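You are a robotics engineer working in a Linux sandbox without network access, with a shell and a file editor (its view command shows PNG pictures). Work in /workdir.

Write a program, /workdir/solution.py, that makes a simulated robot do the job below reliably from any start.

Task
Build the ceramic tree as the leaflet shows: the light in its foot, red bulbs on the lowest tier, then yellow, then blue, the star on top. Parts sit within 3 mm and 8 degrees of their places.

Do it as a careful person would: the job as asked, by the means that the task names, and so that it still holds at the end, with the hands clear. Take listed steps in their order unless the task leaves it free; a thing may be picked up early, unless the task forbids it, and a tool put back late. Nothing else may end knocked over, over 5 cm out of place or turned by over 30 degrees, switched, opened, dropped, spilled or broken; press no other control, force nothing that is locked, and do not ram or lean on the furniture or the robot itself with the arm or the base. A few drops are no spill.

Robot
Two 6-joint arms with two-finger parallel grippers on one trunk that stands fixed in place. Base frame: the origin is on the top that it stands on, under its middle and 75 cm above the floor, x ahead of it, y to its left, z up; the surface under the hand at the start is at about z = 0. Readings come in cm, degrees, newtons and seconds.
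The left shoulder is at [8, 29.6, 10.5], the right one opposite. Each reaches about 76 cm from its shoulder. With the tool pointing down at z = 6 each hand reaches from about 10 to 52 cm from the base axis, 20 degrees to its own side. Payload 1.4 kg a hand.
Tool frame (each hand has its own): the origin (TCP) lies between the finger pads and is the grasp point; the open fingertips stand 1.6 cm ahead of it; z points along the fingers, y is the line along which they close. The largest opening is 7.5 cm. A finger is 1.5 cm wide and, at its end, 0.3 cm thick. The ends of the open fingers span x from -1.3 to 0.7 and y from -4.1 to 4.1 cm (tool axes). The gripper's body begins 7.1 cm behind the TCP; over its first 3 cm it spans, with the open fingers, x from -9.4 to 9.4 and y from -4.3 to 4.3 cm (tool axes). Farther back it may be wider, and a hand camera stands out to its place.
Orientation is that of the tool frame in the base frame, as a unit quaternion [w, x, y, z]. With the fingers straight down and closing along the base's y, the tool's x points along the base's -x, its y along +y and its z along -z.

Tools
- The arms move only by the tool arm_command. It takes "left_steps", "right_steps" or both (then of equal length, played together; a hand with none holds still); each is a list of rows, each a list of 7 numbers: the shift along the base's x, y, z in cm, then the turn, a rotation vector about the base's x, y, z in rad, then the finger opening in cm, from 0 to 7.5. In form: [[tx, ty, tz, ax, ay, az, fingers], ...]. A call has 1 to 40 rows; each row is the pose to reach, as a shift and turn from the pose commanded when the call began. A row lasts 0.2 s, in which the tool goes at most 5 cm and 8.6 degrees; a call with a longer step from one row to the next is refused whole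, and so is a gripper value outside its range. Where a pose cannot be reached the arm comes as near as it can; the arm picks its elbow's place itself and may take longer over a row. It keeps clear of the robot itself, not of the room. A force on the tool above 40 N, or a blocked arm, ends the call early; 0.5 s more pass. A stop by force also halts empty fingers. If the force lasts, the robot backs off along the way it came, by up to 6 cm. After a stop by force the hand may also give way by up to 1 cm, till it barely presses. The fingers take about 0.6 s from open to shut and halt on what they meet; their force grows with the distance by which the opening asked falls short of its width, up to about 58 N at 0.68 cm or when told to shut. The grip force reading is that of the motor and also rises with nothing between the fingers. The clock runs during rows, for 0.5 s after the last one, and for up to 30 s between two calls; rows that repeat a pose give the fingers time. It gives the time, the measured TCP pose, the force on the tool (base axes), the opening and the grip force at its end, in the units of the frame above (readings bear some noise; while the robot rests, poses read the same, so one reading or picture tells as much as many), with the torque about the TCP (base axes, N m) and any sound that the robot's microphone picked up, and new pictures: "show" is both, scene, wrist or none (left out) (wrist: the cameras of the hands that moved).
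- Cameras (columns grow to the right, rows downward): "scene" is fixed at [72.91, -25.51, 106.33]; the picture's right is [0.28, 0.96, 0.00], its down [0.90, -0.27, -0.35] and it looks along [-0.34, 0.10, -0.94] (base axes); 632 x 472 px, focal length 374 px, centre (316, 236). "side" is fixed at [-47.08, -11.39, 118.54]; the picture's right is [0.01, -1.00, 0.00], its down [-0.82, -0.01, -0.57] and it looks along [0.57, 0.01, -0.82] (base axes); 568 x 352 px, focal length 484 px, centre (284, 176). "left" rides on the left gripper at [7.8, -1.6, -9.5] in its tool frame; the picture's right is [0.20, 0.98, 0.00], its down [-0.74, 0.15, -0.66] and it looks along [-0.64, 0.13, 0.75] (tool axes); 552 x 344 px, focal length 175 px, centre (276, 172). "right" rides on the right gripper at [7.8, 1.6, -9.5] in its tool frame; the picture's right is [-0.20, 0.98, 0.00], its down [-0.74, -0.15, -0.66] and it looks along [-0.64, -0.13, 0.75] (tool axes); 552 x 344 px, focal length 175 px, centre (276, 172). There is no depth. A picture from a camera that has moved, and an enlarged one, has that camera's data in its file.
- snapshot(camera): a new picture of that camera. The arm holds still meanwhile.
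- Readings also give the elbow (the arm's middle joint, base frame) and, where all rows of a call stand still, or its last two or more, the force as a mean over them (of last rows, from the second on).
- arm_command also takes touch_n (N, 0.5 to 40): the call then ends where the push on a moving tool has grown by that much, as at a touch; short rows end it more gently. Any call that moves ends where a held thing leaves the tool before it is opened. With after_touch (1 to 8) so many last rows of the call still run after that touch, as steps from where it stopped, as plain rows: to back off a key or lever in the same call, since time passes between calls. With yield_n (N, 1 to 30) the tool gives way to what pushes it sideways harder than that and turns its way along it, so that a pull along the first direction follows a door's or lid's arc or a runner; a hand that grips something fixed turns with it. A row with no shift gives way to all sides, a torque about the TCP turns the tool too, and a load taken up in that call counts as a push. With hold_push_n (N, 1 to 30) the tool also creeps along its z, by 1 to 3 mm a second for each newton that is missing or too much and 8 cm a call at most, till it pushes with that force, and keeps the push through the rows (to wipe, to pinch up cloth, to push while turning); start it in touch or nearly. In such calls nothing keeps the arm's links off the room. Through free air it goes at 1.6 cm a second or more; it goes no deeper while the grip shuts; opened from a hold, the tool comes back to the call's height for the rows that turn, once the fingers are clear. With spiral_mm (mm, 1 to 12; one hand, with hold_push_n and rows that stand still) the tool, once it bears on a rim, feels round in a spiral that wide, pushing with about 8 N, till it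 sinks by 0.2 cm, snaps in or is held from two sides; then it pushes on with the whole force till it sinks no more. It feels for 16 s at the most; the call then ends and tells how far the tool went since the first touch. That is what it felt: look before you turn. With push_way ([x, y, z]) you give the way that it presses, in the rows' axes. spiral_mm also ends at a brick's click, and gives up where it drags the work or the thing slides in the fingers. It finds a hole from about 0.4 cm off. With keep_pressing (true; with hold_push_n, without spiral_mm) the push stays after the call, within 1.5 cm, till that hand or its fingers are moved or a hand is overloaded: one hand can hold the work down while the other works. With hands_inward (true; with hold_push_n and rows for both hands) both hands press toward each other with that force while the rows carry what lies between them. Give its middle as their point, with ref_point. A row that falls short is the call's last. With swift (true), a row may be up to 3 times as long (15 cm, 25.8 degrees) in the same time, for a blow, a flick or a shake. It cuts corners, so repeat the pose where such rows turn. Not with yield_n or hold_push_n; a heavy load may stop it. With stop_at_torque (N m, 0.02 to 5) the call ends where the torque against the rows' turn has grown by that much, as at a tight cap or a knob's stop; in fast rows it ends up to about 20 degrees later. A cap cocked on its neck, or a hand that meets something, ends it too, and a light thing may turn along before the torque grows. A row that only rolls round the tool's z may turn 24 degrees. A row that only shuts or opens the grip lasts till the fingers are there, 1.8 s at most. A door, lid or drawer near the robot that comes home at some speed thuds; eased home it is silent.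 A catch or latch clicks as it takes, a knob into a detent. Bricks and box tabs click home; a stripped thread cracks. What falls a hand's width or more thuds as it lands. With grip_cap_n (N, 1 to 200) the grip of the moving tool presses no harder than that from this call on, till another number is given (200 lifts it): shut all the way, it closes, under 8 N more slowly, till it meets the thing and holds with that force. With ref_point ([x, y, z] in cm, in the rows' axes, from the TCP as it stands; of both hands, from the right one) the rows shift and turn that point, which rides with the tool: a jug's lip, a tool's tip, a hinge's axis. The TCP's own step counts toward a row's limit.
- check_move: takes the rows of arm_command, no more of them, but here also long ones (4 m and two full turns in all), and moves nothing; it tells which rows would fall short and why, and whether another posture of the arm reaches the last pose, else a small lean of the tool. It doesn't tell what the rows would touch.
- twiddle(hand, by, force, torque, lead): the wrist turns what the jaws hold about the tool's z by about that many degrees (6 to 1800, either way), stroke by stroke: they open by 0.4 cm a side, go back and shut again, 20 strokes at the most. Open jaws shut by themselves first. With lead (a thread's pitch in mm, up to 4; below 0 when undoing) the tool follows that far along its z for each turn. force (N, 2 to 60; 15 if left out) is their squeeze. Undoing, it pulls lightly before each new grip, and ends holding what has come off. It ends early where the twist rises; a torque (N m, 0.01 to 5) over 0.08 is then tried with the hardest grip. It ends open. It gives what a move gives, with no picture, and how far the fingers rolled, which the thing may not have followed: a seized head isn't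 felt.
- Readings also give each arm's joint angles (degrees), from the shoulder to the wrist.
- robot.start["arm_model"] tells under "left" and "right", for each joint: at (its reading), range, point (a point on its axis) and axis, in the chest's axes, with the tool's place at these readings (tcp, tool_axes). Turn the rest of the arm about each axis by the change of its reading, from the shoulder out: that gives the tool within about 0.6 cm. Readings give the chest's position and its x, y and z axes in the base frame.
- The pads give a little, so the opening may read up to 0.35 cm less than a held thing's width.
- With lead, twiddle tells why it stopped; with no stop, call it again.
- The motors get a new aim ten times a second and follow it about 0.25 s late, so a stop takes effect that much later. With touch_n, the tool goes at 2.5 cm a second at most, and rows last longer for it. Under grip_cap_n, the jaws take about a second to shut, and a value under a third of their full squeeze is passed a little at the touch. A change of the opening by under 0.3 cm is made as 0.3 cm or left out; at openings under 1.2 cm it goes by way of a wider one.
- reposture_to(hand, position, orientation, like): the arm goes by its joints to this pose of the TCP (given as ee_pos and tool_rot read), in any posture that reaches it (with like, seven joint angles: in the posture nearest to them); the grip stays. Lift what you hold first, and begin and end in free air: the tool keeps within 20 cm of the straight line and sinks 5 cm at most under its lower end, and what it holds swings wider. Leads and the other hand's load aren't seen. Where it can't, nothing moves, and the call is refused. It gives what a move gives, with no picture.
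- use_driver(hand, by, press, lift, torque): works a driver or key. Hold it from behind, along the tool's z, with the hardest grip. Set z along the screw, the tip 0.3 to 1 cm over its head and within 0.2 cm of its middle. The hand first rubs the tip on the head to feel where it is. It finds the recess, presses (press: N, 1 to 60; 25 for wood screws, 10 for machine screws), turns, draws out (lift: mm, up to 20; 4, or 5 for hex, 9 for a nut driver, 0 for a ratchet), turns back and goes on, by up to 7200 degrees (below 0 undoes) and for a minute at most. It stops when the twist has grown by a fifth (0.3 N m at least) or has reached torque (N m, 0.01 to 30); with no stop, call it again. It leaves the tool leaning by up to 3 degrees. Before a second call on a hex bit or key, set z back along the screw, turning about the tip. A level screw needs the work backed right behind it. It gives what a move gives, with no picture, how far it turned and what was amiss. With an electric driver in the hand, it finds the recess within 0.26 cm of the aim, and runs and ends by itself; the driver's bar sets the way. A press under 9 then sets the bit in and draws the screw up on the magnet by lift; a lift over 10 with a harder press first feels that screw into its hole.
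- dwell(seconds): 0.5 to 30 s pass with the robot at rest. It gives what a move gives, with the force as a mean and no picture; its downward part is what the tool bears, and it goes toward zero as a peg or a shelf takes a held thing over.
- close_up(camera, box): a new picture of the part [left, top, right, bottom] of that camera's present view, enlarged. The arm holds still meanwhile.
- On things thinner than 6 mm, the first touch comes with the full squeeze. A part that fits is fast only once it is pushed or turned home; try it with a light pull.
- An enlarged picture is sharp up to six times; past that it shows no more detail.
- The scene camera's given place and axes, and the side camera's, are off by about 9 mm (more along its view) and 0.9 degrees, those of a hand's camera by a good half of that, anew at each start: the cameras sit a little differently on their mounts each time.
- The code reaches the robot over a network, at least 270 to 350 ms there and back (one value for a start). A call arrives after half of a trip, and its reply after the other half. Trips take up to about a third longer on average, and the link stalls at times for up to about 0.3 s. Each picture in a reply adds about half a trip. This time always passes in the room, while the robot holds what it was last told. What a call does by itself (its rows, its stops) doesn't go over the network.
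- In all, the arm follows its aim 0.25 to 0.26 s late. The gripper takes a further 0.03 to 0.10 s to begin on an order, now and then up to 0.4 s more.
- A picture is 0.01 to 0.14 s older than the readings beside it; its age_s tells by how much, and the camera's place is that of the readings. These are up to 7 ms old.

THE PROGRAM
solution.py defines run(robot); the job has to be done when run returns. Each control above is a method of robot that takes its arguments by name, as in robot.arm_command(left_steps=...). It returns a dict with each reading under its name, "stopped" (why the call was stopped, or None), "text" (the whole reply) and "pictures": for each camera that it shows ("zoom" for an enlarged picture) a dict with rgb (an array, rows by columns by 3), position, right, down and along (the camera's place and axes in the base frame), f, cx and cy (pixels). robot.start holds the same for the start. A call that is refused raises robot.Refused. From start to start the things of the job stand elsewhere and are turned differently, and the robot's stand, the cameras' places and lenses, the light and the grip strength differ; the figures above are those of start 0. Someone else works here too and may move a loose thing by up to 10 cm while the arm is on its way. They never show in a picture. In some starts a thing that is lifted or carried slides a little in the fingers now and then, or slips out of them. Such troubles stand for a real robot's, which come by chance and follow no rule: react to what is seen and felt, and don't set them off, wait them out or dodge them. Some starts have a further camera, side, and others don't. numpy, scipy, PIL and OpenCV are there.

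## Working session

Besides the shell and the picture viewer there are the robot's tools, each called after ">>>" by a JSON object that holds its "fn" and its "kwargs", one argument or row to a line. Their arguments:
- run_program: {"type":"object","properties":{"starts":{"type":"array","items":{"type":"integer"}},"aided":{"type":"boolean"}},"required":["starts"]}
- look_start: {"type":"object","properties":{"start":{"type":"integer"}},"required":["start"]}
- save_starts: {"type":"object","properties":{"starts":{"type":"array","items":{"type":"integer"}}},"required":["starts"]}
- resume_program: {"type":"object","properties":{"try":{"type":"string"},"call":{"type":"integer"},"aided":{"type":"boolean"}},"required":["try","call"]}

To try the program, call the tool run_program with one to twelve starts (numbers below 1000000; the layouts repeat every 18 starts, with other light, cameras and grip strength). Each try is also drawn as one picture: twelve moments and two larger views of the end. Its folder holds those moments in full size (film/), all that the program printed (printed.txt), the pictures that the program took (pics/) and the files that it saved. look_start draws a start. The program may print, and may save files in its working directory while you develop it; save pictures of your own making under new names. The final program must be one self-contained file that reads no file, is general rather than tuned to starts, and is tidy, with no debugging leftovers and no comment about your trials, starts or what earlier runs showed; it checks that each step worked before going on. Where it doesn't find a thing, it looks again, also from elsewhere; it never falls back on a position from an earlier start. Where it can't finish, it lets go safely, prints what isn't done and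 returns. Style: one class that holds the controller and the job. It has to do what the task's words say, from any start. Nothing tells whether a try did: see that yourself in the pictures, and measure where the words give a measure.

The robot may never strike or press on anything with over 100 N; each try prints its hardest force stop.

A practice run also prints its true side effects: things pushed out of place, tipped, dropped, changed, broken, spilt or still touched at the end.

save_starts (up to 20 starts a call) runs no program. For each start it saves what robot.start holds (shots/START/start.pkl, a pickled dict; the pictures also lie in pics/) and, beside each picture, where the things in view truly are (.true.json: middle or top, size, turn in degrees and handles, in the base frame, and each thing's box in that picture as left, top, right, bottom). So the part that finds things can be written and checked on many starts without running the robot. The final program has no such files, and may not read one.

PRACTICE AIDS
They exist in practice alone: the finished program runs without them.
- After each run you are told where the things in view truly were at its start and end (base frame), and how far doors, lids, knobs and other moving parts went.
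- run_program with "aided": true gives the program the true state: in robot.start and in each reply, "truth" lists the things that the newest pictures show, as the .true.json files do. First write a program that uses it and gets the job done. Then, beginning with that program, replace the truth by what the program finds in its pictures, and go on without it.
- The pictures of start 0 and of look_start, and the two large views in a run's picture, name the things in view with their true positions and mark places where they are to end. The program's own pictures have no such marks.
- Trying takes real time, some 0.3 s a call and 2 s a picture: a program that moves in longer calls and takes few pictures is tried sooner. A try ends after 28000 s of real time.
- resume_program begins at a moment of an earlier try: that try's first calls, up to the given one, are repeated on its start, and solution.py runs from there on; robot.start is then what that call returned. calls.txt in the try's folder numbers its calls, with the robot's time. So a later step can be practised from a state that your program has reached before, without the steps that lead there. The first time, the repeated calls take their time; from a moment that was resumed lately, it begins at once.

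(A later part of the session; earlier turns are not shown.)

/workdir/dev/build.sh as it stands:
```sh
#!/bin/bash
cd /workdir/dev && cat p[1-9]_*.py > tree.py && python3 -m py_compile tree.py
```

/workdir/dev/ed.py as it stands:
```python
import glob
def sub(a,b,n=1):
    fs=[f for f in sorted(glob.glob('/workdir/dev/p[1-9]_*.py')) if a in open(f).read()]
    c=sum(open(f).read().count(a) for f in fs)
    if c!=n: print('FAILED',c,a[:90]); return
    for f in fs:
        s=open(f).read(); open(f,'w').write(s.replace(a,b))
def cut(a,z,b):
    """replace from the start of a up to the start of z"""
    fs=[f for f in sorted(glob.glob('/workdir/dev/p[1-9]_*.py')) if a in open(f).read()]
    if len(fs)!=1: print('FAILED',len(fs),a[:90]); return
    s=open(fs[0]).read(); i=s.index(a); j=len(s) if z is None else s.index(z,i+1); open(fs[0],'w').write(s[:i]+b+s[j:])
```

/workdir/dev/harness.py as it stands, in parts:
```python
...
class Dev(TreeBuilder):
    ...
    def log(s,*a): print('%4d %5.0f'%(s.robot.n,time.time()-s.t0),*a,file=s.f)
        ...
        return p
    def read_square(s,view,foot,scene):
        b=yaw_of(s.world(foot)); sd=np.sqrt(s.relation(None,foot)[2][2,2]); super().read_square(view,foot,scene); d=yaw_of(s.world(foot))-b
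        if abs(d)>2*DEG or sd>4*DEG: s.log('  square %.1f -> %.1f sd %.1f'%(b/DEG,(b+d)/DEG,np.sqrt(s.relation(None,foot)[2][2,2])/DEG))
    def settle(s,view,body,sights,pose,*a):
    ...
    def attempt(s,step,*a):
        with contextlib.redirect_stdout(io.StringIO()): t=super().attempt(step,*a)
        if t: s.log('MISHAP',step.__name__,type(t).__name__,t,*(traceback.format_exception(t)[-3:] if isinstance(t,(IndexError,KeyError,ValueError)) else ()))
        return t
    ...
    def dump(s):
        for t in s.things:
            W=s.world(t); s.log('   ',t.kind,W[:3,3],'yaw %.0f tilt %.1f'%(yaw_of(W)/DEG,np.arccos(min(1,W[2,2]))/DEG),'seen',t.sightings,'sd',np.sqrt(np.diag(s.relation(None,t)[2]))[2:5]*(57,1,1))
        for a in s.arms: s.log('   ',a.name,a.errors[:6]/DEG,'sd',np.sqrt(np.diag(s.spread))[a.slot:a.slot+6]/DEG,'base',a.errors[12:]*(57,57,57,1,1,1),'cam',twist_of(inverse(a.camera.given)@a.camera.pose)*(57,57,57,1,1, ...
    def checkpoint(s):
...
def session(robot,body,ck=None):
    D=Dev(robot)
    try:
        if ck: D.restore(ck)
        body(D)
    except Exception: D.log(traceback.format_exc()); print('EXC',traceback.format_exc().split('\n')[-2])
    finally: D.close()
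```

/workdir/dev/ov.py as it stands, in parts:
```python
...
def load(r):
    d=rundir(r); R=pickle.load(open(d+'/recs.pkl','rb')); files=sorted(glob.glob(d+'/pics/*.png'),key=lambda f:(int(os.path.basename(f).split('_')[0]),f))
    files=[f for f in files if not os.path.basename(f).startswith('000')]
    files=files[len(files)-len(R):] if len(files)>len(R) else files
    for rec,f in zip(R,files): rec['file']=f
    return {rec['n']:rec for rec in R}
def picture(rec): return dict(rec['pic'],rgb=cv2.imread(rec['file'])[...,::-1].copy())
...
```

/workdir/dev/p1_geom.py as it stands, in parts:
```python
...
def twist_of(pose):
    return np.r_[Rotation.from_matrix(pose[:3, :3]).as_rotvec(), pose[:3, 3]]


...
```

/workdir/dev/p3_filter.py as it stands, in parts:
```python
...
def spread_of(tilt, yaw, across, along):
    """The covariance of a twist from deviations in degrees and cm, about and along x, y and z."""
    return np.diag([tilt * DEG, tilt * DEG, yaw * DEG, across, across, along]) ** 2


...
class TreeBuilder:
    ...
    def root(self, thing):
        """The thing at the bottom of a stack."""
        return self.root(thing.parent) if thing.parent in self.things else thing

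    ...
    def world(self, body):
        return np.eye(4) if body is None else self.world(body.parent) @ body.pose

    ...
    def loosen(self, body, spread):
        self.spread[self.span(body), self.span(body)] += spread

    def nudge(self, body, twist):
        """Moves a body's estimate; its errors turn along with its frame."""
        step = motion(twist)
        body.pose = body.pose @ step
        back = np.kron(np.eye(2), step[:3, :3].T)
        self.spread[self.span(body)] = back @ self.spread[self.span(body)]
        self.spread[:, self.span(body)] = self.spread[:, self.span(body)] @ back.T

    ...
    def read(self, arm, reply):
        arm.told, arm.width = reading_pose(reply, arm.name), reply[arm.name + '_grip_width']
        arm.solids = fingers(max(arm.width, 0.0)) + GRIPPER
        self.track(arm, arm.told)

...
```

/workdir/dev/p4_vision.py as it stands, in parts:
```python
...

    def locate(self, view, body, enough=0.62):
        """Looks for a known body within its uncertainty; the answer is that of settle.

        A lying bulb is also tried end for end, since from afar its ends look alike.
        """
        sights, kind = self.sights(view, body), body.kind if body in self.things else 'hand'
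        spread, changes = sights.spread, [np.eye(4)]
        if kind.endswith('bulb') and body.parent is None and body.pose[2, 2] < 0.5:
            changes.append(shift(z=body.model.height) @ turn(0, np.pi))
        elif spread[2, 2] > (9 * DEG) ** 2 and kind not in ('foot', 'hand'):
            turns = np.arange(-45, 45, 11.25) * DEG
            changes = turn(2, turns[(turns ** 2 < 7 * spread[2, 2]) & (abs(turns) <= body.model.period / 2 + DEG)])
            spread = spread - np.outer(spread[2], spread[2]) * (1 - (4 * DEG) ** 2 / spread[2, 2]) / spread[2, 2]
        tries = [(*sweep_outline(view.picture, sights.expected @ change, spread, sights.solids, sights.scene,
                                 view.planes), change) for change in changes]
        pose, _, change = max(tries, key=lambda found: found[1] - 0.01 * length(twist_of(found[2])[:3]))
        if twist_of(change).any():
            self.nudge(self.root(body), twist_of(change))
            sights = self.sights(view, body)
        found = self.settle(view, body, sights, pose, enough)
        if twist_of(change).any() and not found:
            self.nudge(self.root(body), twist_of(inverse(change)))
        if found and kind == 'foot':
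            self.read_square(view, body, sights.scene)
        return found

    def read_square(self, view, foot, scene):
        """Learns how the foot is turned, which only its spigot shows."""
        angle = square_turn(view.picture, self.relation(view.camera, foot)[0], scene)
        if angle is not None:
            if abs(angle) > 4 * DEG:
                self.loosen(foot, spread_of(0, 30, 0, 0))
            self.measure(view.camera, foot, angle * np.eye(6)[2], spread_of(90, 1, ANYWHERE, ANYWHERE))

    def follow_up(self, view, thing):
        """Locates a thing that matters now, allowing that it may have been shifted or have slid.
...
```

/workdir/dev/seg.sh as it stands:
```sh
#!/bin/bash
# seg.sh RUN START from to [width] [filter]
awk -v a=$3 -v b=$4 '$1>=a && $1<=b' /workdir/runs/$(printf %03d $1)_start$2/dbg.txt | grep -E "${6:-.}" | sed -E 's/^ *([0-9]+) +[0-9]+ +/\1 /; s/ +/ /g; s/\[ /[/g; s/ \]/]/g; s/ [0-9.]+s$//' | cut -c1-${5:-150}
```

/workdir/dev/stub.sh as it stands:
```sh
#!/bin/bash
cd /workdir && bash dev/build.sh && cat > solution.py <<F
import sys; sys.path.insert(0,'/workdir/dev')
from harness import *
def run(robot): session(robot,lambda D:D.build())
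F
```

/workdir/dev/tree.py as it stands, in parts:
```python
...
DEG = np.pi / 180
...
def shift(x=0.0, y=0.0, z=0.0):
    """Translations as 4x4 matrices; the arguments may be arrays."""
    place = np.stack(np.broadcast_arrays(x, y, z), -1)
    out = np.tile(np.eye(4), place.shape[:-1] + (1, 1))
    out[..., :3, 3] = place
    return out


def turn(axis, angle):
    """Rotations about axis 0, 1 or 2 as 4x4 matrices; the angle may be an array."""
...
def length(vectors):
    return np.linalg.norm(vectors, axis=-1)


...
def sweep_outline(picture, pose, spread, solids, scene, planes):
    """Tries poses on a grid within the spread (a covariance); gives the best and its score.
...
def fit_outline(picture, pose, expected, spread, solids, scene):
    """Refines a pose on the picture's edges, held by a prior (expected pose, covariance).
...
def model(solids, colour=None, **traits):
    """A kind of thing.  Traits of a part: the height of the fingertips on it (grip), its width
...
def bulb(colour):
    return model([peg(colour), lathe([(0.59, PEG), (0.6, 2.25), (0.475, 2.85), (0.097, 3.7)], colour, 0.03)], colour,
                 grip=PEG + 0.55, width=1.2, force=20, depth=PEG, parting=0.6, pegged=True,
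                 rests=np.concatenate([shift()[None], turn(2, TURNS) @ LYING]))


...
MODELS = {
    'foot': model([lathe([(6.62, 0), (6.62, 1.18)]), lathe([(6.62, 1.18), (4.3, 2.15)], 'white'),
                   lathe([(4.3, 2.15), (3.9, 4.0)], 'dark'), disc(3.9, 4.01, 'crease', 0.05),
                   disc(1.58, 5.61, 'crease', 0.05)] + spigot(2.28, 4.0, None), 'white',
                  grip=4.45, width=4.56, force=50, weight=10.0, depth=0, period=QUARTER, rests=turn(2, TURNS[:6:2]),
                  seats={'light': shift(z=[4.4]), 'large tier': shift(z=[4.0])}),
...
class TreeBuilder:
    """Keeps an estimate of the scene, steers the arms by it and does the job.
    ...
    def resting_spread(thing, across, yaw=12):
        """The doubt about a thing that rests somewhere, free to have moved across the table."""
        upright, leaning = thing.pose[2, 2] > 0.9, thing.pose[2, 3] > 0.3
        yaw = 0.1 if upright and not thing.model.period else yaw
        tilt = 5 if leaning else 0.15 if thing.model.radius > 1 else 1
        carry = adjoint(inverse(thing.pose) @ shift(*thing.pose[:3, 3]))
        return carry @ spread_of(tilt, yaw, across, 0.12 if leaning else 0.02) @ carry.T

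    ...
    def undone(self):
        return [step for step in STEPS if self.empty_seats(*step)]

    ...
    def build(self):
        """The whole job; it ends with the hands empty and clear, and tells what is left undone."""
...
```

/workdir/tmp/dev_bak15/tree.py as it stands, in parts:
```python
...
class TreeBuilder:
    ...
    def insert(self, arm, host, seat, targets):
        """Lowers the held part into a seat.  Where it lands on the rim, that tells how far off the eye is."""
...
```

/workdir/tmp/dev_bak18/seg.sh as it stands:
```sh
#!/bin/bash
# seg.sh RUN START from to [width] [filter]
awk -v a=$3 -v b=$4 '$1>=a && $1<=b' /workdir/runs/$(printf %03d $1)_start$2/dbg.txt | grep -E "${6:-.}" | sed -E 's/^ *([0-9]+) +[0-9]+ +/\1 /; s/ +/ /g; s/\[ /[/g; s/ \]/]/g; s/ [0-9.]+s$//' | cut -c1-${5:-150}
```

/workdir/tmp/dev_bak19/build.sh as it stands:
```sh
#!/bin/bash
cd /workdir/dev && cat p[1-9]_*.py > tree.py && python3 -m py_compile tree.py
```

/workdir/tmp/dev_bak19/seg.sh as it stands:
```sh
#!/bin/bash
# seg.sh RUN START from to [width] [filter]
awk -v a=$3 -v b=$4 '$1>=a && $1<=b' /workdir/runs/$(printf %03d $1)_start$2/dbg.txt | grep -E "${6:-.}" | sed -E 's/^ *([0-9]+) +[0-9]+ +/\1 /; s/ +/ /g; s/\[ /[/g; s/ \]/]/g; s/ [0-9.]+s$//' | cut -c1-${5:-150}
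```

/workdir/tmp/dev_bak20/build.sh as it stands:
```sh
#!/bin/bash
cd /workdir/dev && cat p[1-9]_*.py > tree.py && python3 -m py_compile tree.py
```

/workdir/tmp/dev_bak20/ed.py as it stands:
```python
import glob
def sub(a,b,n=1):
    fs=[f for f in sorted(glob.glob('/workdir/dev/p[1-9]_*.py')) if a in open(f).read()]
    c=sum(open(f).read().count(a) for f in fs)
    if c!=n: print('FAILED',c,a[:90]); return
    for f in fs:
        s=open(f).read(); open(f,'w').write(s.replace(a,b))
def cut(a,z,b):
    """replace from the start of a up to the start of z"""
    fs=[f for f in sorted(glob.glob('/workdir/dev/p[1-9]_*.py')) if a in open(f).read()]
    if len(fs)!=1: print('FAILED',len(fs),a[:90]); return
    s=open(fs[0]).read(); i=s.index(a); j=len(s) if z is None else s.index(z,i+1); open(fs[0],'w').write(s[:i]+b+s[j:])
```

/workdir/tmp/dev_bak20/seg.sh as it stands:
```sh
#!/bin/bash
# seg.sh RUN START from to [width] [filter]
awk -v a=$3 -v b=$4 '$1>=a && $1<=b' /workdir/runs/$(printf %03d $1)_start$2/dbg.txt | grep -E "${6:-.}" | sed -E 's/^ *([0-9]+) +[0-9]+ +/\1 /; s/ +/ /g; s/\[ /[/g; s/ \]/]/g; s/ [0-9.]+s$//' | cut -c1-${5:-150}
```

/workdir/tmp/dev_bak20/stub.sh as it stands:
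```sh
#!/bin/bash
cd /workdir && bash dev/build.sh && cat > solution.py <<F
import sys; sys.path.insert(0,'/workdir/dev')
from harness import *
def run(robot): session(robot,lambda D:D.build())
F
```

```bash
cd /workdir; cat > dev/res.sh <<'E'
#!/bin/bash
# res.sh RUN START CK LEGS : stub that resumes from a checkpoint and does so many legs
cd /workdir && bash dev/build.sh && cat > solution.py <<F
import sys; sys.path.insert(0,'/workdir/dev')
from harness import *
def body(D):
    for k in range($4):
        if not D.undone(): break
        if D.attempt(D.advance,*D.undone()[0]): D.attempt(D.recover)
def run(robot): session(robot,body,'/workdir/runs/$(printf %03d $1)_start$2/ck_$3.pkl')
F
E
python3 - <<'E'
s=open('/workdir/dev/harness.py').read()
s=s.replace("        for a in s.arms: s.log('   ',a.name,a.errors","        for a in [a for a in s.arms if hasattr(a,'camera')]: s.log('   ',a.name,a.errors")
s=s.replace("        for t in s.things:\n            W=s.world(t)","        for t in [t for t in s.things if t.seat is None]:\n            W=s.world(t)")
open('/workdir/dev/harness.py','w').write(s)
E
ls runs/027_start64/ | grep ck_3; bash dev/res.sh 27 64 327 2
```

```text
ck_304.pkl
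ck_327.pkl
ck_345.pkl
ck_365.pkl
ck_382.pkl
```

>>> {"fn": "resume_program", "kwargs": {
  "try": "027_start64",
  "call": 327
}}

```text
start 64: the program ran to its end; ended at 608 s after 24 calls; force stops 0; side effects: none; picture: runs/030_start64/film.png
truly, at the start (base frame, cm): tree foot middle [15.2, -10.2, 2.8], turned 23.0 degrees; battery light middle [29.1, -3.3, 1.3], turned 110.0 degrees; large tree tier middle [44.0, -38.7, 3.0], turned -163.0 degrees; red peg bulb middle [45.5, 15.9, 1.9], turned 130.0 degrees; red peg bulb middle [44.3, 1.3, 1.9], turned 42.0 degrees; red peg bulb middle [38.1, -0.8, 1.9], turned 130.0 degrees; red peg bulb middle [48.8, 12.4, 1.9], turned -137.0 degrees; medium tree tier middle [42.0, -16.9, 2.8], turned -94.0 degrees; yellow peg bulb middle [20.3, 12.7, 1.9], turned -167.0 degrees; yellow peg bulb middle [46.6, 27.0, 0.6], turned -139.0 degrees; yellow peg bulb middle [39.5, 47.4, 1.9], turned 144.0 degrees; yellow peg bulb middle [24.8, -22.8, 1.9], turned -119.0 degrees; small tree tier middle [50.0, 41.3, 2.6], turned -62.0 degrees; blue peg bulb middle [35.3, -5.6, 1.9], turned -70.0 degrees; blue peg bulb middle [45.1, -3.7, 1.9], turned 59.0 degrees; blue peg bulb middle [33.7, 30.5, 1.9], turned -2.0 degrees
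truly, at the end (base frame, cm): tree foot middle [15.2, -10.2, 2.8], turned 24.0 degrees; battery light middle [15.2, -10.2, 5.7], turned 59.0 degrees; large tree tier middle [15.3, -10.3, 7.0], turned -157.0 degrees; red peg bulb middle [8.6, -7.6, 6.6], turned 21.0 degrees; red peg bulb middle [12.7, -16.9, 6.6], turned 138.0 degrees; red peg bulb middle [21.9, -12.9, 6.6], turned -144.0 degrees; medium tree tier middle [15.2, -10.2, 11.2], turned -67.0 degrees; yellow peg bulb middle [9.9, -12.6, 11.0], turned -173.0 degrees; yellow peg bulb middle [36.4, 47.1, 0.6], turned -166.0 degrees; yellow peg bulb middle [12.9, -5.0, 11.0], turned 48.0 degrees; yellow peg bulb middle [20.5, -7.9, 11.0], turned -93.0 degrees; small tree tier middle [50.0, 41.3, 2.6], turned -62.0 degrees; blue peg bulb middle [35.3, -5.6, 1.9], turned -70.0 degrees; blue peg bulb middle [45.1, -3.7, 1.9], turned 59.0 degrees; blue peg bulb middle [33.7, 30.5, 1.9], turned -2.0 degrees; blue peg bulb middle [46.1, 21.3, 1.9], turned 31.0 degrees
```

```bash
cd /workdir; export OMP_NUM_THREADS=1 OPENBLAS_NUM_THREADS=1; bash dev/seg.sh 30 64 327 351 140 | head -42; grep -c . runs/030_start64/dbg.txt
```

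```text
327 PLAN yellow bulb [47.5 26.5 0.6] left tilt -75 cost 18.2 -> table None [35.5 49.7 0.6]
328 route right [25. -46.6 40.5] [-40. -24. 75. 65. 0. 0.] miss [0.1 -0.11 -0.13]
329 route left [45.3 29.2 7.7] [-1. 24. 87. 59. 11. 45.] miss [-0.06 0.24 0.04]
330 SWAY 0.30 deg 0.08 cm
330 pic left f174 yellow:0.93/0 small:0.86/1 star:1.00/1 blue:1.00/0 board:0.99/0
331 slide [0.06 -0.35 -4.88] miss [0.14 -0.03 -0.06] F [-0. 0. 1.] w 2.76
332 pic left f699 yellow:0.85/1 blue:1.00/1
333 alight [-0.13 -0.01 -1.02] miss [0.06 0.08 -0.02] F [-1. -0. 3.] w 2.76
334 SWAY 0.28 deg 0.08 cm
334 pic left f699 yellow:1.00/1 blue:1.00/2
334 MISHAP advance RuntimeError the left arm does not come to its aim
335 slide [0. 0. 4.] miss [0.09 -0. -0.44] F [-0. 0. -1.] w 2.76
335 PLAN yellow bulb [45.1 29.3 0.6] left tilt 82 cost 21.2 -> table None [35.5 49.7 0.6]
336 route left [46.7 27.4 8.] [-10. 46. 53. 87. -5. 39.] miss [-0.07 -0.04 0.49]
337 pic left f174 yellow:0.82/1 small:0.83/4 star:1.00/2 blue:1.00/0 blue:1.00/1 board:0.94/2
338 slide [-0.1 0.07 -5.19] miss [-0.03 0.05 -0.05] F [0. -0. 1.] w 2.76
339 pic left f699 yellow:1.00/2 blue:1.00/1
340 alight [0.02 0.09 -1.28] miss [0. -0.01 0.1] F [0. 1. 3.] w 2.76
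341 pic left f699 yellow:0.99/5 blue:1.00/0
342 grip -> 1.05 25.8
343 slide [0. 0. 6.] miss [-0.06 0.07 -0.17] F [-5. 0. -1.] w 1.05
344 pic left f699 yellow:1.00/0 blue:1.00/4
345 route left [36. 47.1 5.] [18. 17. 106. 58. -8. 94.] miss [-0.12 -0.19 -0.55]
346 slide [0.12 0.19 -3.] miss [-0.04 0. 0.27] F [-0. -0. -0.] w 1.05
347 pic left f699 yellow:1.00/0
347 REL aligned [-0.04 0.02 0.74] tilt [0.12 -0.04] yaw -0.4 sd [0.16 0.43 0.45] host [0. 0. 0.] ht 0.0
348 slide [-0. 0. -0.94] miss [0.02 0.15 0.26] F [0. -1. 3.] w 1.05
348 REL down [-0.02 0.17 0.06] tilt [0.16 0.03] yaw -0.1 sd [0.16 0.43 0.45] host [0. 0. 0.] ht 0.0
349 release -> 1.75 [0.05 -0.07 0.03]
350 slide [0. 0. 4.08] miss [-0.03 -0.03 -0.44] F [-1. -0. -0.] w 1.75
351 pic left f699 yellow:1.00/0
351 REL released [-0. 0.03 0.02] tilt [-0.75 -0.17] yaw -0.0 sd [0.13 0.14 0.25] host [0. 0. 0.] ht 0.0
351 leaflet [52.71 -1.94 0.01] yaw 1 tilt 0.1 seen 0 sd [1.74 0.6 0.64]
351 small tier [49.65 42.26 0.] yaw 29 tilt 0.0 seen 22 sd [0.25 0.17 0.14]
351 star [33.44 23.95 0.69] yaw 1 tilt 0.5 seen 31 sd [0.46 0.19 0.11]
351 yellow bulb [35.54 49.74 0.63] yaw -75 tilt 89.6 seen 23 sd [0.1 0.13 0.14]
351 blue bulb [33.32 31.22 -0.] yaw -0 tilt 0.2 seen 17 sd [0.1 0.18 0.12]
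351 blue bulb [45.89 22.03 -0.] yaw -0 tilt 0.1 seen 21 sd [0.1 0.19 0.12]
351 board [33.44 23.95 0.05] yaw -88 tilt 0.1 seen 48 sd [0.23 0.11 0.19]
351 tip [11.45 10.09 0.] yaw -7 tilt 0.0 seen 15 sd [0.37 0.21 0.14]
351 blue bulb [35.29 -5.2 -0.01] yaw 0 tilt 0.3 seen 21 sd [0.1 0.24 0.12]
351 blue bulb [45.07 -3.21 -0.] yaw 0 tilt 0.2 seen 17 sd [0.1 0.24 0.13]
46
```

```bash
cd /workdir; export OMP_NUM_THREADS=1 OPENBLAS_NUM_THREADS=1; cat dev/ov.py | head -14; sed -n '/^def sweep_outline/,/^def square_turn/p' dev/p1_geom.py | tail -48; python3 dev/ov.py 30:64 3 552 330 332 334
```

```text
"""overlay: ov.py run cols width n..."""
import sys; sys.path.insert(0,'/workdir/dev'); sys.path.insert(0,'/workdir')
from tree import *
import pickle,glob,json,os
from mont import mont
def rundir(r):
    r,_,s=str(r).partition(':'); return glob.glob('/workdir/runs/%03d_start%s'%(int(r),s or '*'))[0]
def load(r):
    d=rundir(r); R=pickle.load(open(d+'/recs.pkl','rb')); files=sorted(glob.glob(d+'/pics/*.png'),key=lambda f:(int(os.path.basename(f).split('_')[0]),f))
    files=[f for f in files if not os.path.basename(f).startswith('000')]
    files=files[len(files)-len(R):] if len(files)>len(R) else files
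    for rec,f in zip(R,files): rec['file']=f
    return {rec['n']:rec for rec in R}
def picture(rec): return dict(rec['pic'],rgb=cv2.imread(rec['file'])[...,::-1].copy())
        while np.prod(2 * np.floor(limits / step) + 1) > 5000:
            step *= 1.4
        counts = (limits / step).astype(int)
        grid = centre + (np.indices(2 * counts + 1).reshape(6, -1).T - counts) * step / sigma
        grid = grid[(grid ** 2).sum(1) < max(14, centre @ centre + 1)]
        total, count = np.zeros(len(grid)), 6.0
        for paint in set(edge.paint):
            if (paint, step) not in planes:
                plane = picture['rgb'].astype(np.float32) @ np.float32(PAINTS[paint])
                planes[paint, step] = cv2.GaussianBlur(plane, (0, 0), 0.6 * step)
            some = np.flatnonzero(edge.paint == paint)
            some = some[::1 + len(some) // 60]
            places = edge.pixels[some, None] + np.swapaxes(flow[some] @ grid.T, 1, 2)
            inner, outer = (sample(planes[paint, step], places + side * step * edge.normals[some, None])
                            for side in (-1.4, 1.4))
            total += np.tanh(np.where(edge.unsigned[some, None], abs(inner - outer), inner - outer) / 50).sum(0)
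            count += len(some)
        score = total / count - 0.01 * (grid ** 2).sum(1)
        centre, limits = grid[score.argmax()], np.minimum(limits, 1.2 * step)
        if step == finest:
            return pose @ motion(root @ centre), score.max()


def fit_outline(picture, pose, expected, spread, solids, scene):
    """Refines a pose on the picture's edges, held by a prior (expected pose, covariance).

    Gives the pose, the picture's information matrix on it, the share of the outline that
    met an edge and the number of outline points; None where too little of it is in view.
    """
    image = cv2.GaussianBlur(picture['rgb'].astype(np.float32), (0, 0), 0.6)
    for width in (0.3, 0.18, 0.1, 0.06):
        edge = outline(picture, pose, solids, scene)
        if len(edge.points) < 10:
            return None
        noise = np.hypot(0.35, edge.blur * edge.scale)
        reach = 1.0 + np.hypot(width, 2 * edge.blur) * edge.scale
        offsets, height = find_edges(image, edge, reach)
        rates, start = edge_rates(picture, pose, edge), twist_of(inverse(expected) @ pose)
        step = np.zeros(6)
        for tolerance in (reach / 2, reach / 4 + noise, 1.5 * noise, 1.5 * noise):
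            weight = np.clip(height / 20, 0, 1) / noise ** 2 / (1 + ((offsets - rates @ step) / tolerance) ** 2) ** 2
            information = 0.25 * (rates.T * weight) @ rates
            pull = 0.25 * (rates.T * weight) @ (offsets + rates @ start)
            step = spread @ np.linalg.solve(np.eye(6) + information @ spread, pull) - start
        pose = pose @ motion(step)
    met = (abs(offsets - rates @ step) < 2.5 * noise) & (height > 10)
    return SimpleNamespace(pose=pose, information=information, count=len(met),
                           share=np.average(met, weights=np.where(edge.unsigned, 0.4, 1.0)))
```

View /workdir/tmp/m.png

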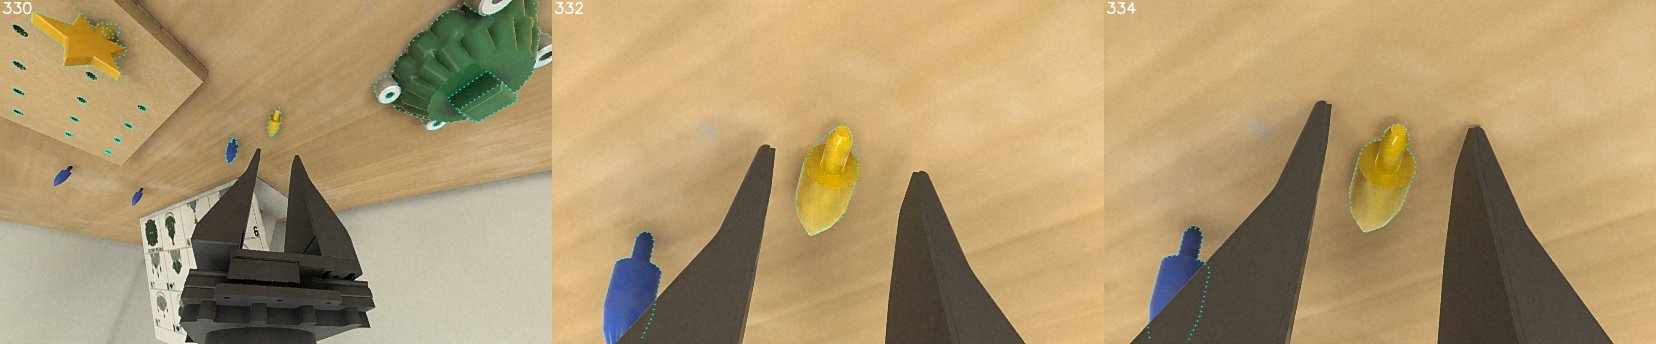

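```bash
cd /workdir; export OMP_NUM_THREADS=1 OPENBLAS_NUM_THREADS=1; cat > tmp/k3.py <<'E'
import sys; sys.path[:0]=['/workdir/dev','/workdir']
from tree import *
import ov
np.set_printoptions(precision=2,suppress=True,linewidth=200)
for run in ('27:57','27:63','27:64','27:67'):
    R=ov.load(run); out=[]
    for n,rec in R.items():
        for f in rec['fits']:
            if not f[0].endswith('bulb') or f[9] is not None or not f[3]: continue
            W=rec['eye']@f[2]
            if W[2,2]>0.5: continue
            pic=ov.picture(rec); m=MODELS[f[0]]; scale=pic['f']/length(f[2][:3,3]); c=f[2][:3,3]@f[2][:3,2]/length(f[2][:3,3])
            if scale<8: continue
            probe=SimpleNamespace(pose=W,model=m); S=TreeBuilder.resting_spread(probe,0.2,3); res=[]
            for ch in (np.eye(4),shift(z=3.7)@turn(0,np.pi)):
                p,sc=sweep_outline(pic,f[2]@ch,S,m.solids,[],{}); fit=fit_outline(pic,p,f[2]@ch,S,m.solids,[]); res.append((sc,fit.share if fit else 0))
            out.append('%d p(%.0f,%.0f) az%.0f s%.0f c%.1f d%.2f/%.2f'%(n,W[0,3],W[1,3],np.arctan2(W[1,2],W[0,2])/DEG,scale,c,res[0][0]-res[1][0],res[0][1]-res[1][1]))
    print(run,' | '.join(out[:26]))
E
python3 tmp/k3.py
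```

```text
27:57 4 p(17,-1) az135 s10 c-0.1 d0.10/0.11 | 5 p(17,-1) az134 s10 c-0.1 d0.09/0.11 | 8 p(16,-1) az133 s10 c-0.1 d0.11/0.16 | 10 p(13,-1) az132 s10 c-0.3 d0.06/0.12 | 11 p(13,-2) az132 s10 c-0.3 d0.06/0.14 | 15 p(14,-2) az133 s10 c-0.3 d0.03/0.07 | 73 p(14,-1) az134 s8 c0.5 d-0.01/0.00 | 152 p(14,-1) az133 s8 c-0.2 d0.14/0.00 | 154 p(14,-1) az133 s36 c-0.3 d0.09/0.18 | 156 p(14,-1) az133 s40 c-0.3 d0.03/0.02 | 159 p(15,-1) az133 s32 c-0.2 d0.13/0.36 | 257 p(14,-1) az132 s9 c-0.6 d0.03/0.13 | 259 p(14,-1) az134 s40 c-0.8 d0.02/0.04 | 261 p(15,-1) az134 s43 c-0.8 d0.01/0.02 | 263 p(14,-1) az134 s43 c-0.8 d0.01/0.02 | 273 p(37,17) az-135 s37 c-0.7 d0.01/0.20 | 276 p(37,17) az-135 s9 c0.0 d0.04/0.28 | 278 p(37,17) az-135 s47 c0.0 d0.09/0.33 | 280 p(37,17) az-135 s51 c0.0 d0.04/0.32 | 282 p(37,17) az-135 s51 c0.0 d0.04/0.37
27:63 4 p(14,-4) az131 s10 c-0.5 d0.02/0.24 | 5 p(14,-3) az131 s10 c-0.4 d0.02/0.24 | 6 p(14,-3) az131 s10 c-0.4 d0.02/0.18 | 8 p(14,-3) az131 s10 c-0.4 d0.02/0.24 | 31 p(14,-3) az131 s10 c-0.4 d0.02/0.12 | 32 p(14,-3) az131 s10 c-0.4 d0.02/0.18 | 33 p(14,-3) az131 s10 c-0.4 d0.01/0.24 | 35 p(14,-3) az131 s10 c-0.4 d0.02/0.18 | 91 p(14,-3) az131 s10 c-0.4 d0.02/0.32 | 92 p(14,-3) az131 s10 c-0.4 d0.02/0.26 | 93 p(14,-3) az131 s10 c-0.4 d0.06/0.18 | 95 p(14,-3) az131 s10 c-0.4 d0.02/0.26 | 287 p(15,-3) az131 s9 c0.2 d-0.02/0.37 | 289 p(15,-3) az130 s39 c0.3 d0.01/0.34 | 291 p(15,-3) az130 s43 c0.3 d0.05/0.13 | 294 p(15,-3) az130 s35 c0.2 d-0.01/0.32 | 443 p(15,-3) az130 s9 c-0.6 d0.01/0.06 | 445 p(15,-3) az131 s42 c-0.7 d0.01/0.21 | 447 p(15,-3) az131 s44 c-0.8 d-0.01/0.20 | 449 p(15,-3) az131 s44 c-0.8 d-0.02/0.17 | 459 p(33,4) az180 s38 c-0.7 d-0.00/0.20 | 462 p(33,7) az104 s9 c-0.1 d0.02/0.35 | 463 p(33,7) az103 s36 c-0.1 d0.04/0.42 | 464 p(33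,7) az103 s9 c-0.1 d0.02/0.35 | 467 p(33,8) az103 s9 c-0.6 d0.01/0.12 | 469 p(33,7) az103 s42 c-0.7 d0.02/0.15
27:64 10 p(49,25) az133 s9 c-0.6 d-0.01/0.06 | 12 p(48,26) az132 s9 c-0.6 d-0.01/0.12 | 16 p(47,26) az132 s9 c-0.6 d0.00/-0.01 | 46 p(48,26) az132 s9 c-0.6 d-0.01/0.06 | 48 p(48,26) az132 s9 c-0.5 d-0.00/0.06 | 52 p(48,26) az132 s9 c-0.5 d-0.00/-0.01 | 330 p(47,26) az132 s8 c-0.6 d0.01/-0.07 | 332 p(48,26) az131 s42 c-0.8 d-0.03/-0.18 | 334 p(48,26) az131 s43 c-0.8 d-0.03/-0.18 | 345 p(36,50) az-75 s37 c-0.7 d0.00/-0.16 | 348 p(35,50) az-75 s9 c-0.0 d-0.11/-0.01 | 350 p(36,50) az-75 s46 c-0.1 d-0.15/-0.31 | 352 p(36,50) az-75 s50 c-0.1 d-0.12/-0.39 | 354 p(36,50) az-75 s50 c-0.1 d-0.12/-0.38 | 417 p(36,9) az-34 s11 c0.3 d-0.05/-0.33 | 420 p(36,10) az-39 s10 c0.3 d-0.05/-0.05 | 422 p(36,10) az-39 s53 c0.4 d-0.00/-0.31 | 424 p(36,10) az-38 s51 c0.4 d-0.01/-0.28 | 426 p(36,9) az-39 s55 c0.5 d0.01/-0.28 | 436 p(35,46) az-60 s42 c0.4 d-0.05/-0.30 | 438 p(35,46) az-61 s9 c-0.0 d-0.11/-0.12 | 440 p(35,45) az-60 s46 c-0.1 d-0.16/-0.35 | 442 p(35,46) az-60 s50 c-0.1 d-0.14/-0.34 | 444 p(35,46) az-60 s50 c-0.1 d-0.14/-0.35 | 500 p(23,-23) az176 s8 c-0.4 d0.09/0.05 | 514 p(23,-23) az176 s8 c-0.4 d0.09/0.05
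27:67 10 p(39,27) az-90 s9 c0.3 d-0.01/-0.31 | 18 p(35,30) az-91 s10 c0.3 d-0.01/-0.31 | 49 p(35,30) az-91 s10 c0.3 d-0.01/-0.31 | 54 p(35,30) az-91 s10 c0.3 d-0.02/-0.24 | 406 p(35,30) az-89 s12 c0.6 d-0.01/-0.17 | 408 p(35,30) az-90 s12 c0.6 d0.00/-0.17 | 411 p(35,30) az-90 s11 c0.6 d-0.01/-0.11 | 450 p(35,30) az-89 s9 c0.6 d0.02/-0.01 | 452 p(35,30) az-90 s38 c0.7 d-0.00/-0.19 | 454 p(35,30) az-89 s39 c0.7 d-0.01/-0.13 | 457 p(35,30) az-90 s34 c0.6 d-0.01/-0.10 | 473 p(35,30) az-90 s32 c0.5 d-0.01/-0.26 | 475 p(35,30) az-90 s33 c0.5 d-0.00/-0.31 | 477 p(35,30) az-90 s33 c0.5 d0.02/-0.13 | 480 p(35,30) az-90 s30 c0.5 d-0.01/-0.28 | 496 p(35,30) az-90 s10 c-0.7 d0.01/-0.29 | 498 p(35,30) az-90 s45 c-0.8 d0.03/-0.01 | 500 p(35,30) az-90 s48 c-0.9 d0.06/-0.03 | 511 p(22,3) az150 s41 c-0.7 d-0.00/-0.20 | 514 p(22,3) az151 s10 c-0.7 d0.01/-0.19 | 516 p(22,3) az150 s44 c-0.9 d0.00/-0.07 | 518 p(22,3) az151 s46 c-0.9 d0.04/0.08 | 561 p(42,-20) az-166 s41 c-0.8 d0.07/-0.19 | 563 p(42,-20) az-165 s9 c-0.7 d0.02/-0.12 | 565 p(42,-20) az-165 s44 c-0.9 d0.01/-0.04 | 567 p(42,-19) az-166 s46 c-0.9 d0.01/0.00
```

```bash
cd /workdir/dev; python3 - <<'E'
from ed import *
cut("    def locate(self, view, body, enough=0.62):","    def read_square(",'''    def locate(self, view, body, enough=0.62):
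        """Looks for a known body within its uncertainty; the answer is that of settle."""
        sights, kind = self.sights(view, body), body.kind if body in self.things else 'hand'
        spread, turns = sights.spread, [0.0]
        if spread[2, 2] > (9 * DEG) ** 2 and kind not in ('foot', 'hand'):
            turns = np.arange(-45, 45, 11.25) * DEG
            turns = turns[(turns ** 2 < 7 * spread[2, 2]) & (abs(turns) <= body.model.period / 2 + DEG)]
            spread = spread - np.outer(spread[2], spread[2]) * (1 - (4 * DEG) ** 2 / spread[2, 2]) / spread[2, 2]
        tries = [(*sweep_outline(view.picture, sights.expected @ turn(2, angle), spread, sights.solids,
                                 sights.scene, view.planes), angle) for angle in turns]
        pose, _, angle = max(tries, key=lambda found: found[1] - 0.01 * abs(found[2]))
        if angle:
            self.nudge(self.root(body), angle * np.eye(6)[2])
            sights = self.sights(view, body)
        found = self.settle(view, body, sights, pose, enough)
        if angle and not found:
            self.nudge(self.root(body), -angle * np.eye(6)[2])
        if found and kind == 'foot':
            self.read_square(view, body, sights.scene)
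        if found is not False and kind.endswith('bulb') and self.world(body)[2, 2] < 0.5:
            self.read_ends(view, body, pose, sights.scene)
        return found

    def read_ends(self, view, bulb, pose, scene):
        """Takes a lying bulb to point the other way where that fits better; from afar its ends look alike."""
        flip, spread, shares = shift(z=bulb.model.height) @ turn(0, np.pi), spread_of(2, 0.1, 0.1, 0.2), []
        for guess in (pose, pose @ flip):
            found, _ = sweep_outline(view.picture, guess, spread, bulb.solids, scene, view.planes)
            fit = fit_outline(view.picture, found, guess, spread, bulb.solids, scene)
            shares.append(fit.share if fit else np.nan)
        if shares[1] > max(0.8, shares[0] + 0.12):
            self.nudge(bulb, twist_of(flip))
            self.loosen(bulb, self.resting_spread(bulb, 0.2, 3) if bulb.parent is None else spread)

''')
E
python3 - <<'E'
s=open('/workdir/dev/harness.py').read()
s=s.replace('''    def read_square(''','''    def read_ends(s,view,b,*a):
        p=b.pose.copy(); super().read_ends(view,b,*a)
        if p[:3,2]@b.pose[:3,2]<0: s.log('  FLIP',b.kind)
    def read_square(''',1)
open('/workdir/dev/harness.py','w').write(s)
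E
cd ..; bash dev/stub.sh
```

```text
(no output)
```

>>> {"fn": "run_program", "kwargs": {
  "starts": [77,78]
}}

```text
start 77: the program ran to its end; ended at 365 s after 203 calls; force stops 0; side effects: none; picture: runs/031_start77/film.png
truly, at the start (base frame, cm): tree foot middle [58.1, 7.3, 2.8], turned 82.0 degrees; battery light middle [42.7, -18.7, 1.3], turned 138.0 degrees; large tree tier middle [79.3, -15.6, 3.0], turned 14.0 degrees; red peg bulb middle [32.8, -13.8, 1.9], turned -128.0 degrees; red peg bulb middle [21.4, -7.9, 1.9], turned -111.0 degrees; red peg bulb middle [30.2, -9.0, 1.9], turned 7.0 degrees; red peg bulb middle [42.6, 9.6, 1.9], turned 137.0 degrees; medium tree tier middle [80.2, 11.1, 2.8], turned 131.0 degrees; yellow peg bulb middle [32.6, 11.5, 1.9], turned -29.0 degrees; yellow peg bulb middle [49.5, -14.4, 1.9], turned 44.0 degrees; yellow peg bulb middle [53.0, -3.2, 1.9], turned 25.0 degrees; yellow peg bulb middle [47.0, -3.3, 1.9], turned -171.0 degrees; small tree tier middle [24.9, 22.0, 2.6], turned -92.0 degrees; blue peg bulb middle [56.7, 17.7, 1.9], turned -151.0 degrees; blue peg bulb middle [58.1, -15.0, 1.9], turned -67.0 degrees; blue peg bulb middle [14.1, 4.4, 1.9], turned -134.0 degrees
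truly, at the end (base frame, cm): tree foot middle [32.3, -24.4, 2.8], turned 149.0 degrees; battery light middle [32.2, -24.5, 5.7], turned 63.0 degrees; large tree tier middle [72.5, -14.4, 3.0], turned 57.0 degrees; red peg bulb middle [32.8, -13.8, 1.9], turned -128.0 degrees; red peg bulb middle [21.4, -7.9, 1.9], turned -111.0 degrees; red peg bulb middle [30.2, -9.0, 1.9], turned 7.0 degrees; red peg bulb middle [42.6, 9.6, 1.9], turned 137.0 degrees; medium tree tier middle [80.2, 11.1, 2.8], turned 131.0 degrees; yellow peg bulb middle [32.6, 11.5, 1.9], turned -29.0 degrees; yellow peg bulb middle [49.5, -14.4, 1.9], turned 44.0 degrees; yellow peg bulb middle [53.0, -3.2, 1.9], turned 25.0 degrees; yellow peg bulb middle [47.0, -3.3, 1.9], turned -171.0 degrees; small tree tier middle [24.9, 22.0, 2.6], turned -92.0 degrees; blue peg bulb middle [56.7, 17.7, 1.9], turned -151.0 degrees; blue peg bulb middle [58.1, -15.0, 1.9], turned -67.0 degrees; blue peg bulb middle [14.1, 4.4, 1.9], turned -134.0 degrees
Not done: 1 x large tier on the foot.
Not done: 4 x red bulb on the large tier.
Not done: 1 x medium tier on the large tier.
Not done: 4 x yellow bulb on the medium tier.
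Not done: 1 x small tier on the medium tier.
Not done: 4 x blue bulb on the small tier.
Not done: 1 x tip on the small tier.
Not done: 1 x star on the tip.

start 78: the program ran to its end; ended at 1052 s after 596 calls; force stops 0; side effects: none; picture: runs/031_start78/film.png
truly, at the start (base frame, cm): tree foot middle [53.1, -1.0, 2.8], turned -3.0 degrees; battery light middle [59.9, -12.9, 1.3], turned 119.0 degrees; large tree tier middle [80.0, -9.6, 3.0], turned 14.0 degrees; red peg bulb middle [9.3, -7.4, 1.9], turned 73.0 degrees; red peg bulb middle [31.3, 12.0, 1.9], turned -124.0 degrees; red peg bulb middle [9.8, 15.5, 1.9], turned 26.0 degrees; red peg bulb middle [25.8, 24.5, 1.9], turned -60.0 degrees; medium tree tier middle [69.1, 13.0, 2.8], turned -8.0 degrees; yellow peg bulb middle [31.9, 18.4, 1.9], turned -119.0 degrees; yellow peg bulb middle [65.6, -0.6, 1.9], turned -155.0 degrees; yellow peg bulb middle [29.1, -5.8, 1.9], turned 104.0 degrees; yellow peg bulb middle [16.1, 13.2, 1.9], turned -24.0 degrees; small tree tier middle [28.8, -12.8, 2.6], turned 92.0 degrees; blue peg bulb middle [49.6, -15.5, 1.9], turned -127.0 degrees; blue peg bulb middle [58.2, 8.9, 1.9], turned 84.0 degrees; blue peg bulb middle [26.3, 16.9, 1.9], turned -166.0 degrees
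truly, at the end (base frame, cm): tree foot middle [40.8, -20.0, 2.8], turned 87.0 degrees; battery light middle [40.9, -20.0, 5.7], turned 73.0 degrees; large tree tier middle [40.8, -20.0, 7.0], turned -1.0 degrees; red peg bulb middle [45.9, -15.1, 6.6], turned -155.0 degrees; red peg bulb middle [45.7, -25.3, 6.6], turned -5.0 degrees; medium tree tier middle [40.8, -20.0, 11.2], turned -90.0 degrees; yellow peg bulb middle [40.8, -14.3, 11.0], turned -104.0 degrees; yellow peg bulb middle [40.8, -25.7, 11.0], turned -126.0 degrees; small tree tier middle [40.7, -20.0, 15.0], turned 0.0 degrees; blue peg bulb middle [49.6, -15.5, 1.9], turned -127.0 degrees; blue peg bulb middle [37.6, -16.9, 15.0], turned -7.0 degrees; blue peg bulb middle [43.8, -16.9, 15.0], turned -135.0 degrees; tree tip middle [45.0, 14.3, 2.6], turned -118.0 degrees; gold star middle [25.2, 3.0, 3.3], turned 90.0 degrees; ceramic tree leaflet middle [54.6, 32.3, 13.3], turned -1.0 degrees
Not done: 1 x blue bulb on the small tier.
Not done: 1 x tip on the small tier.
Not done: 1 x star on the tip.
```

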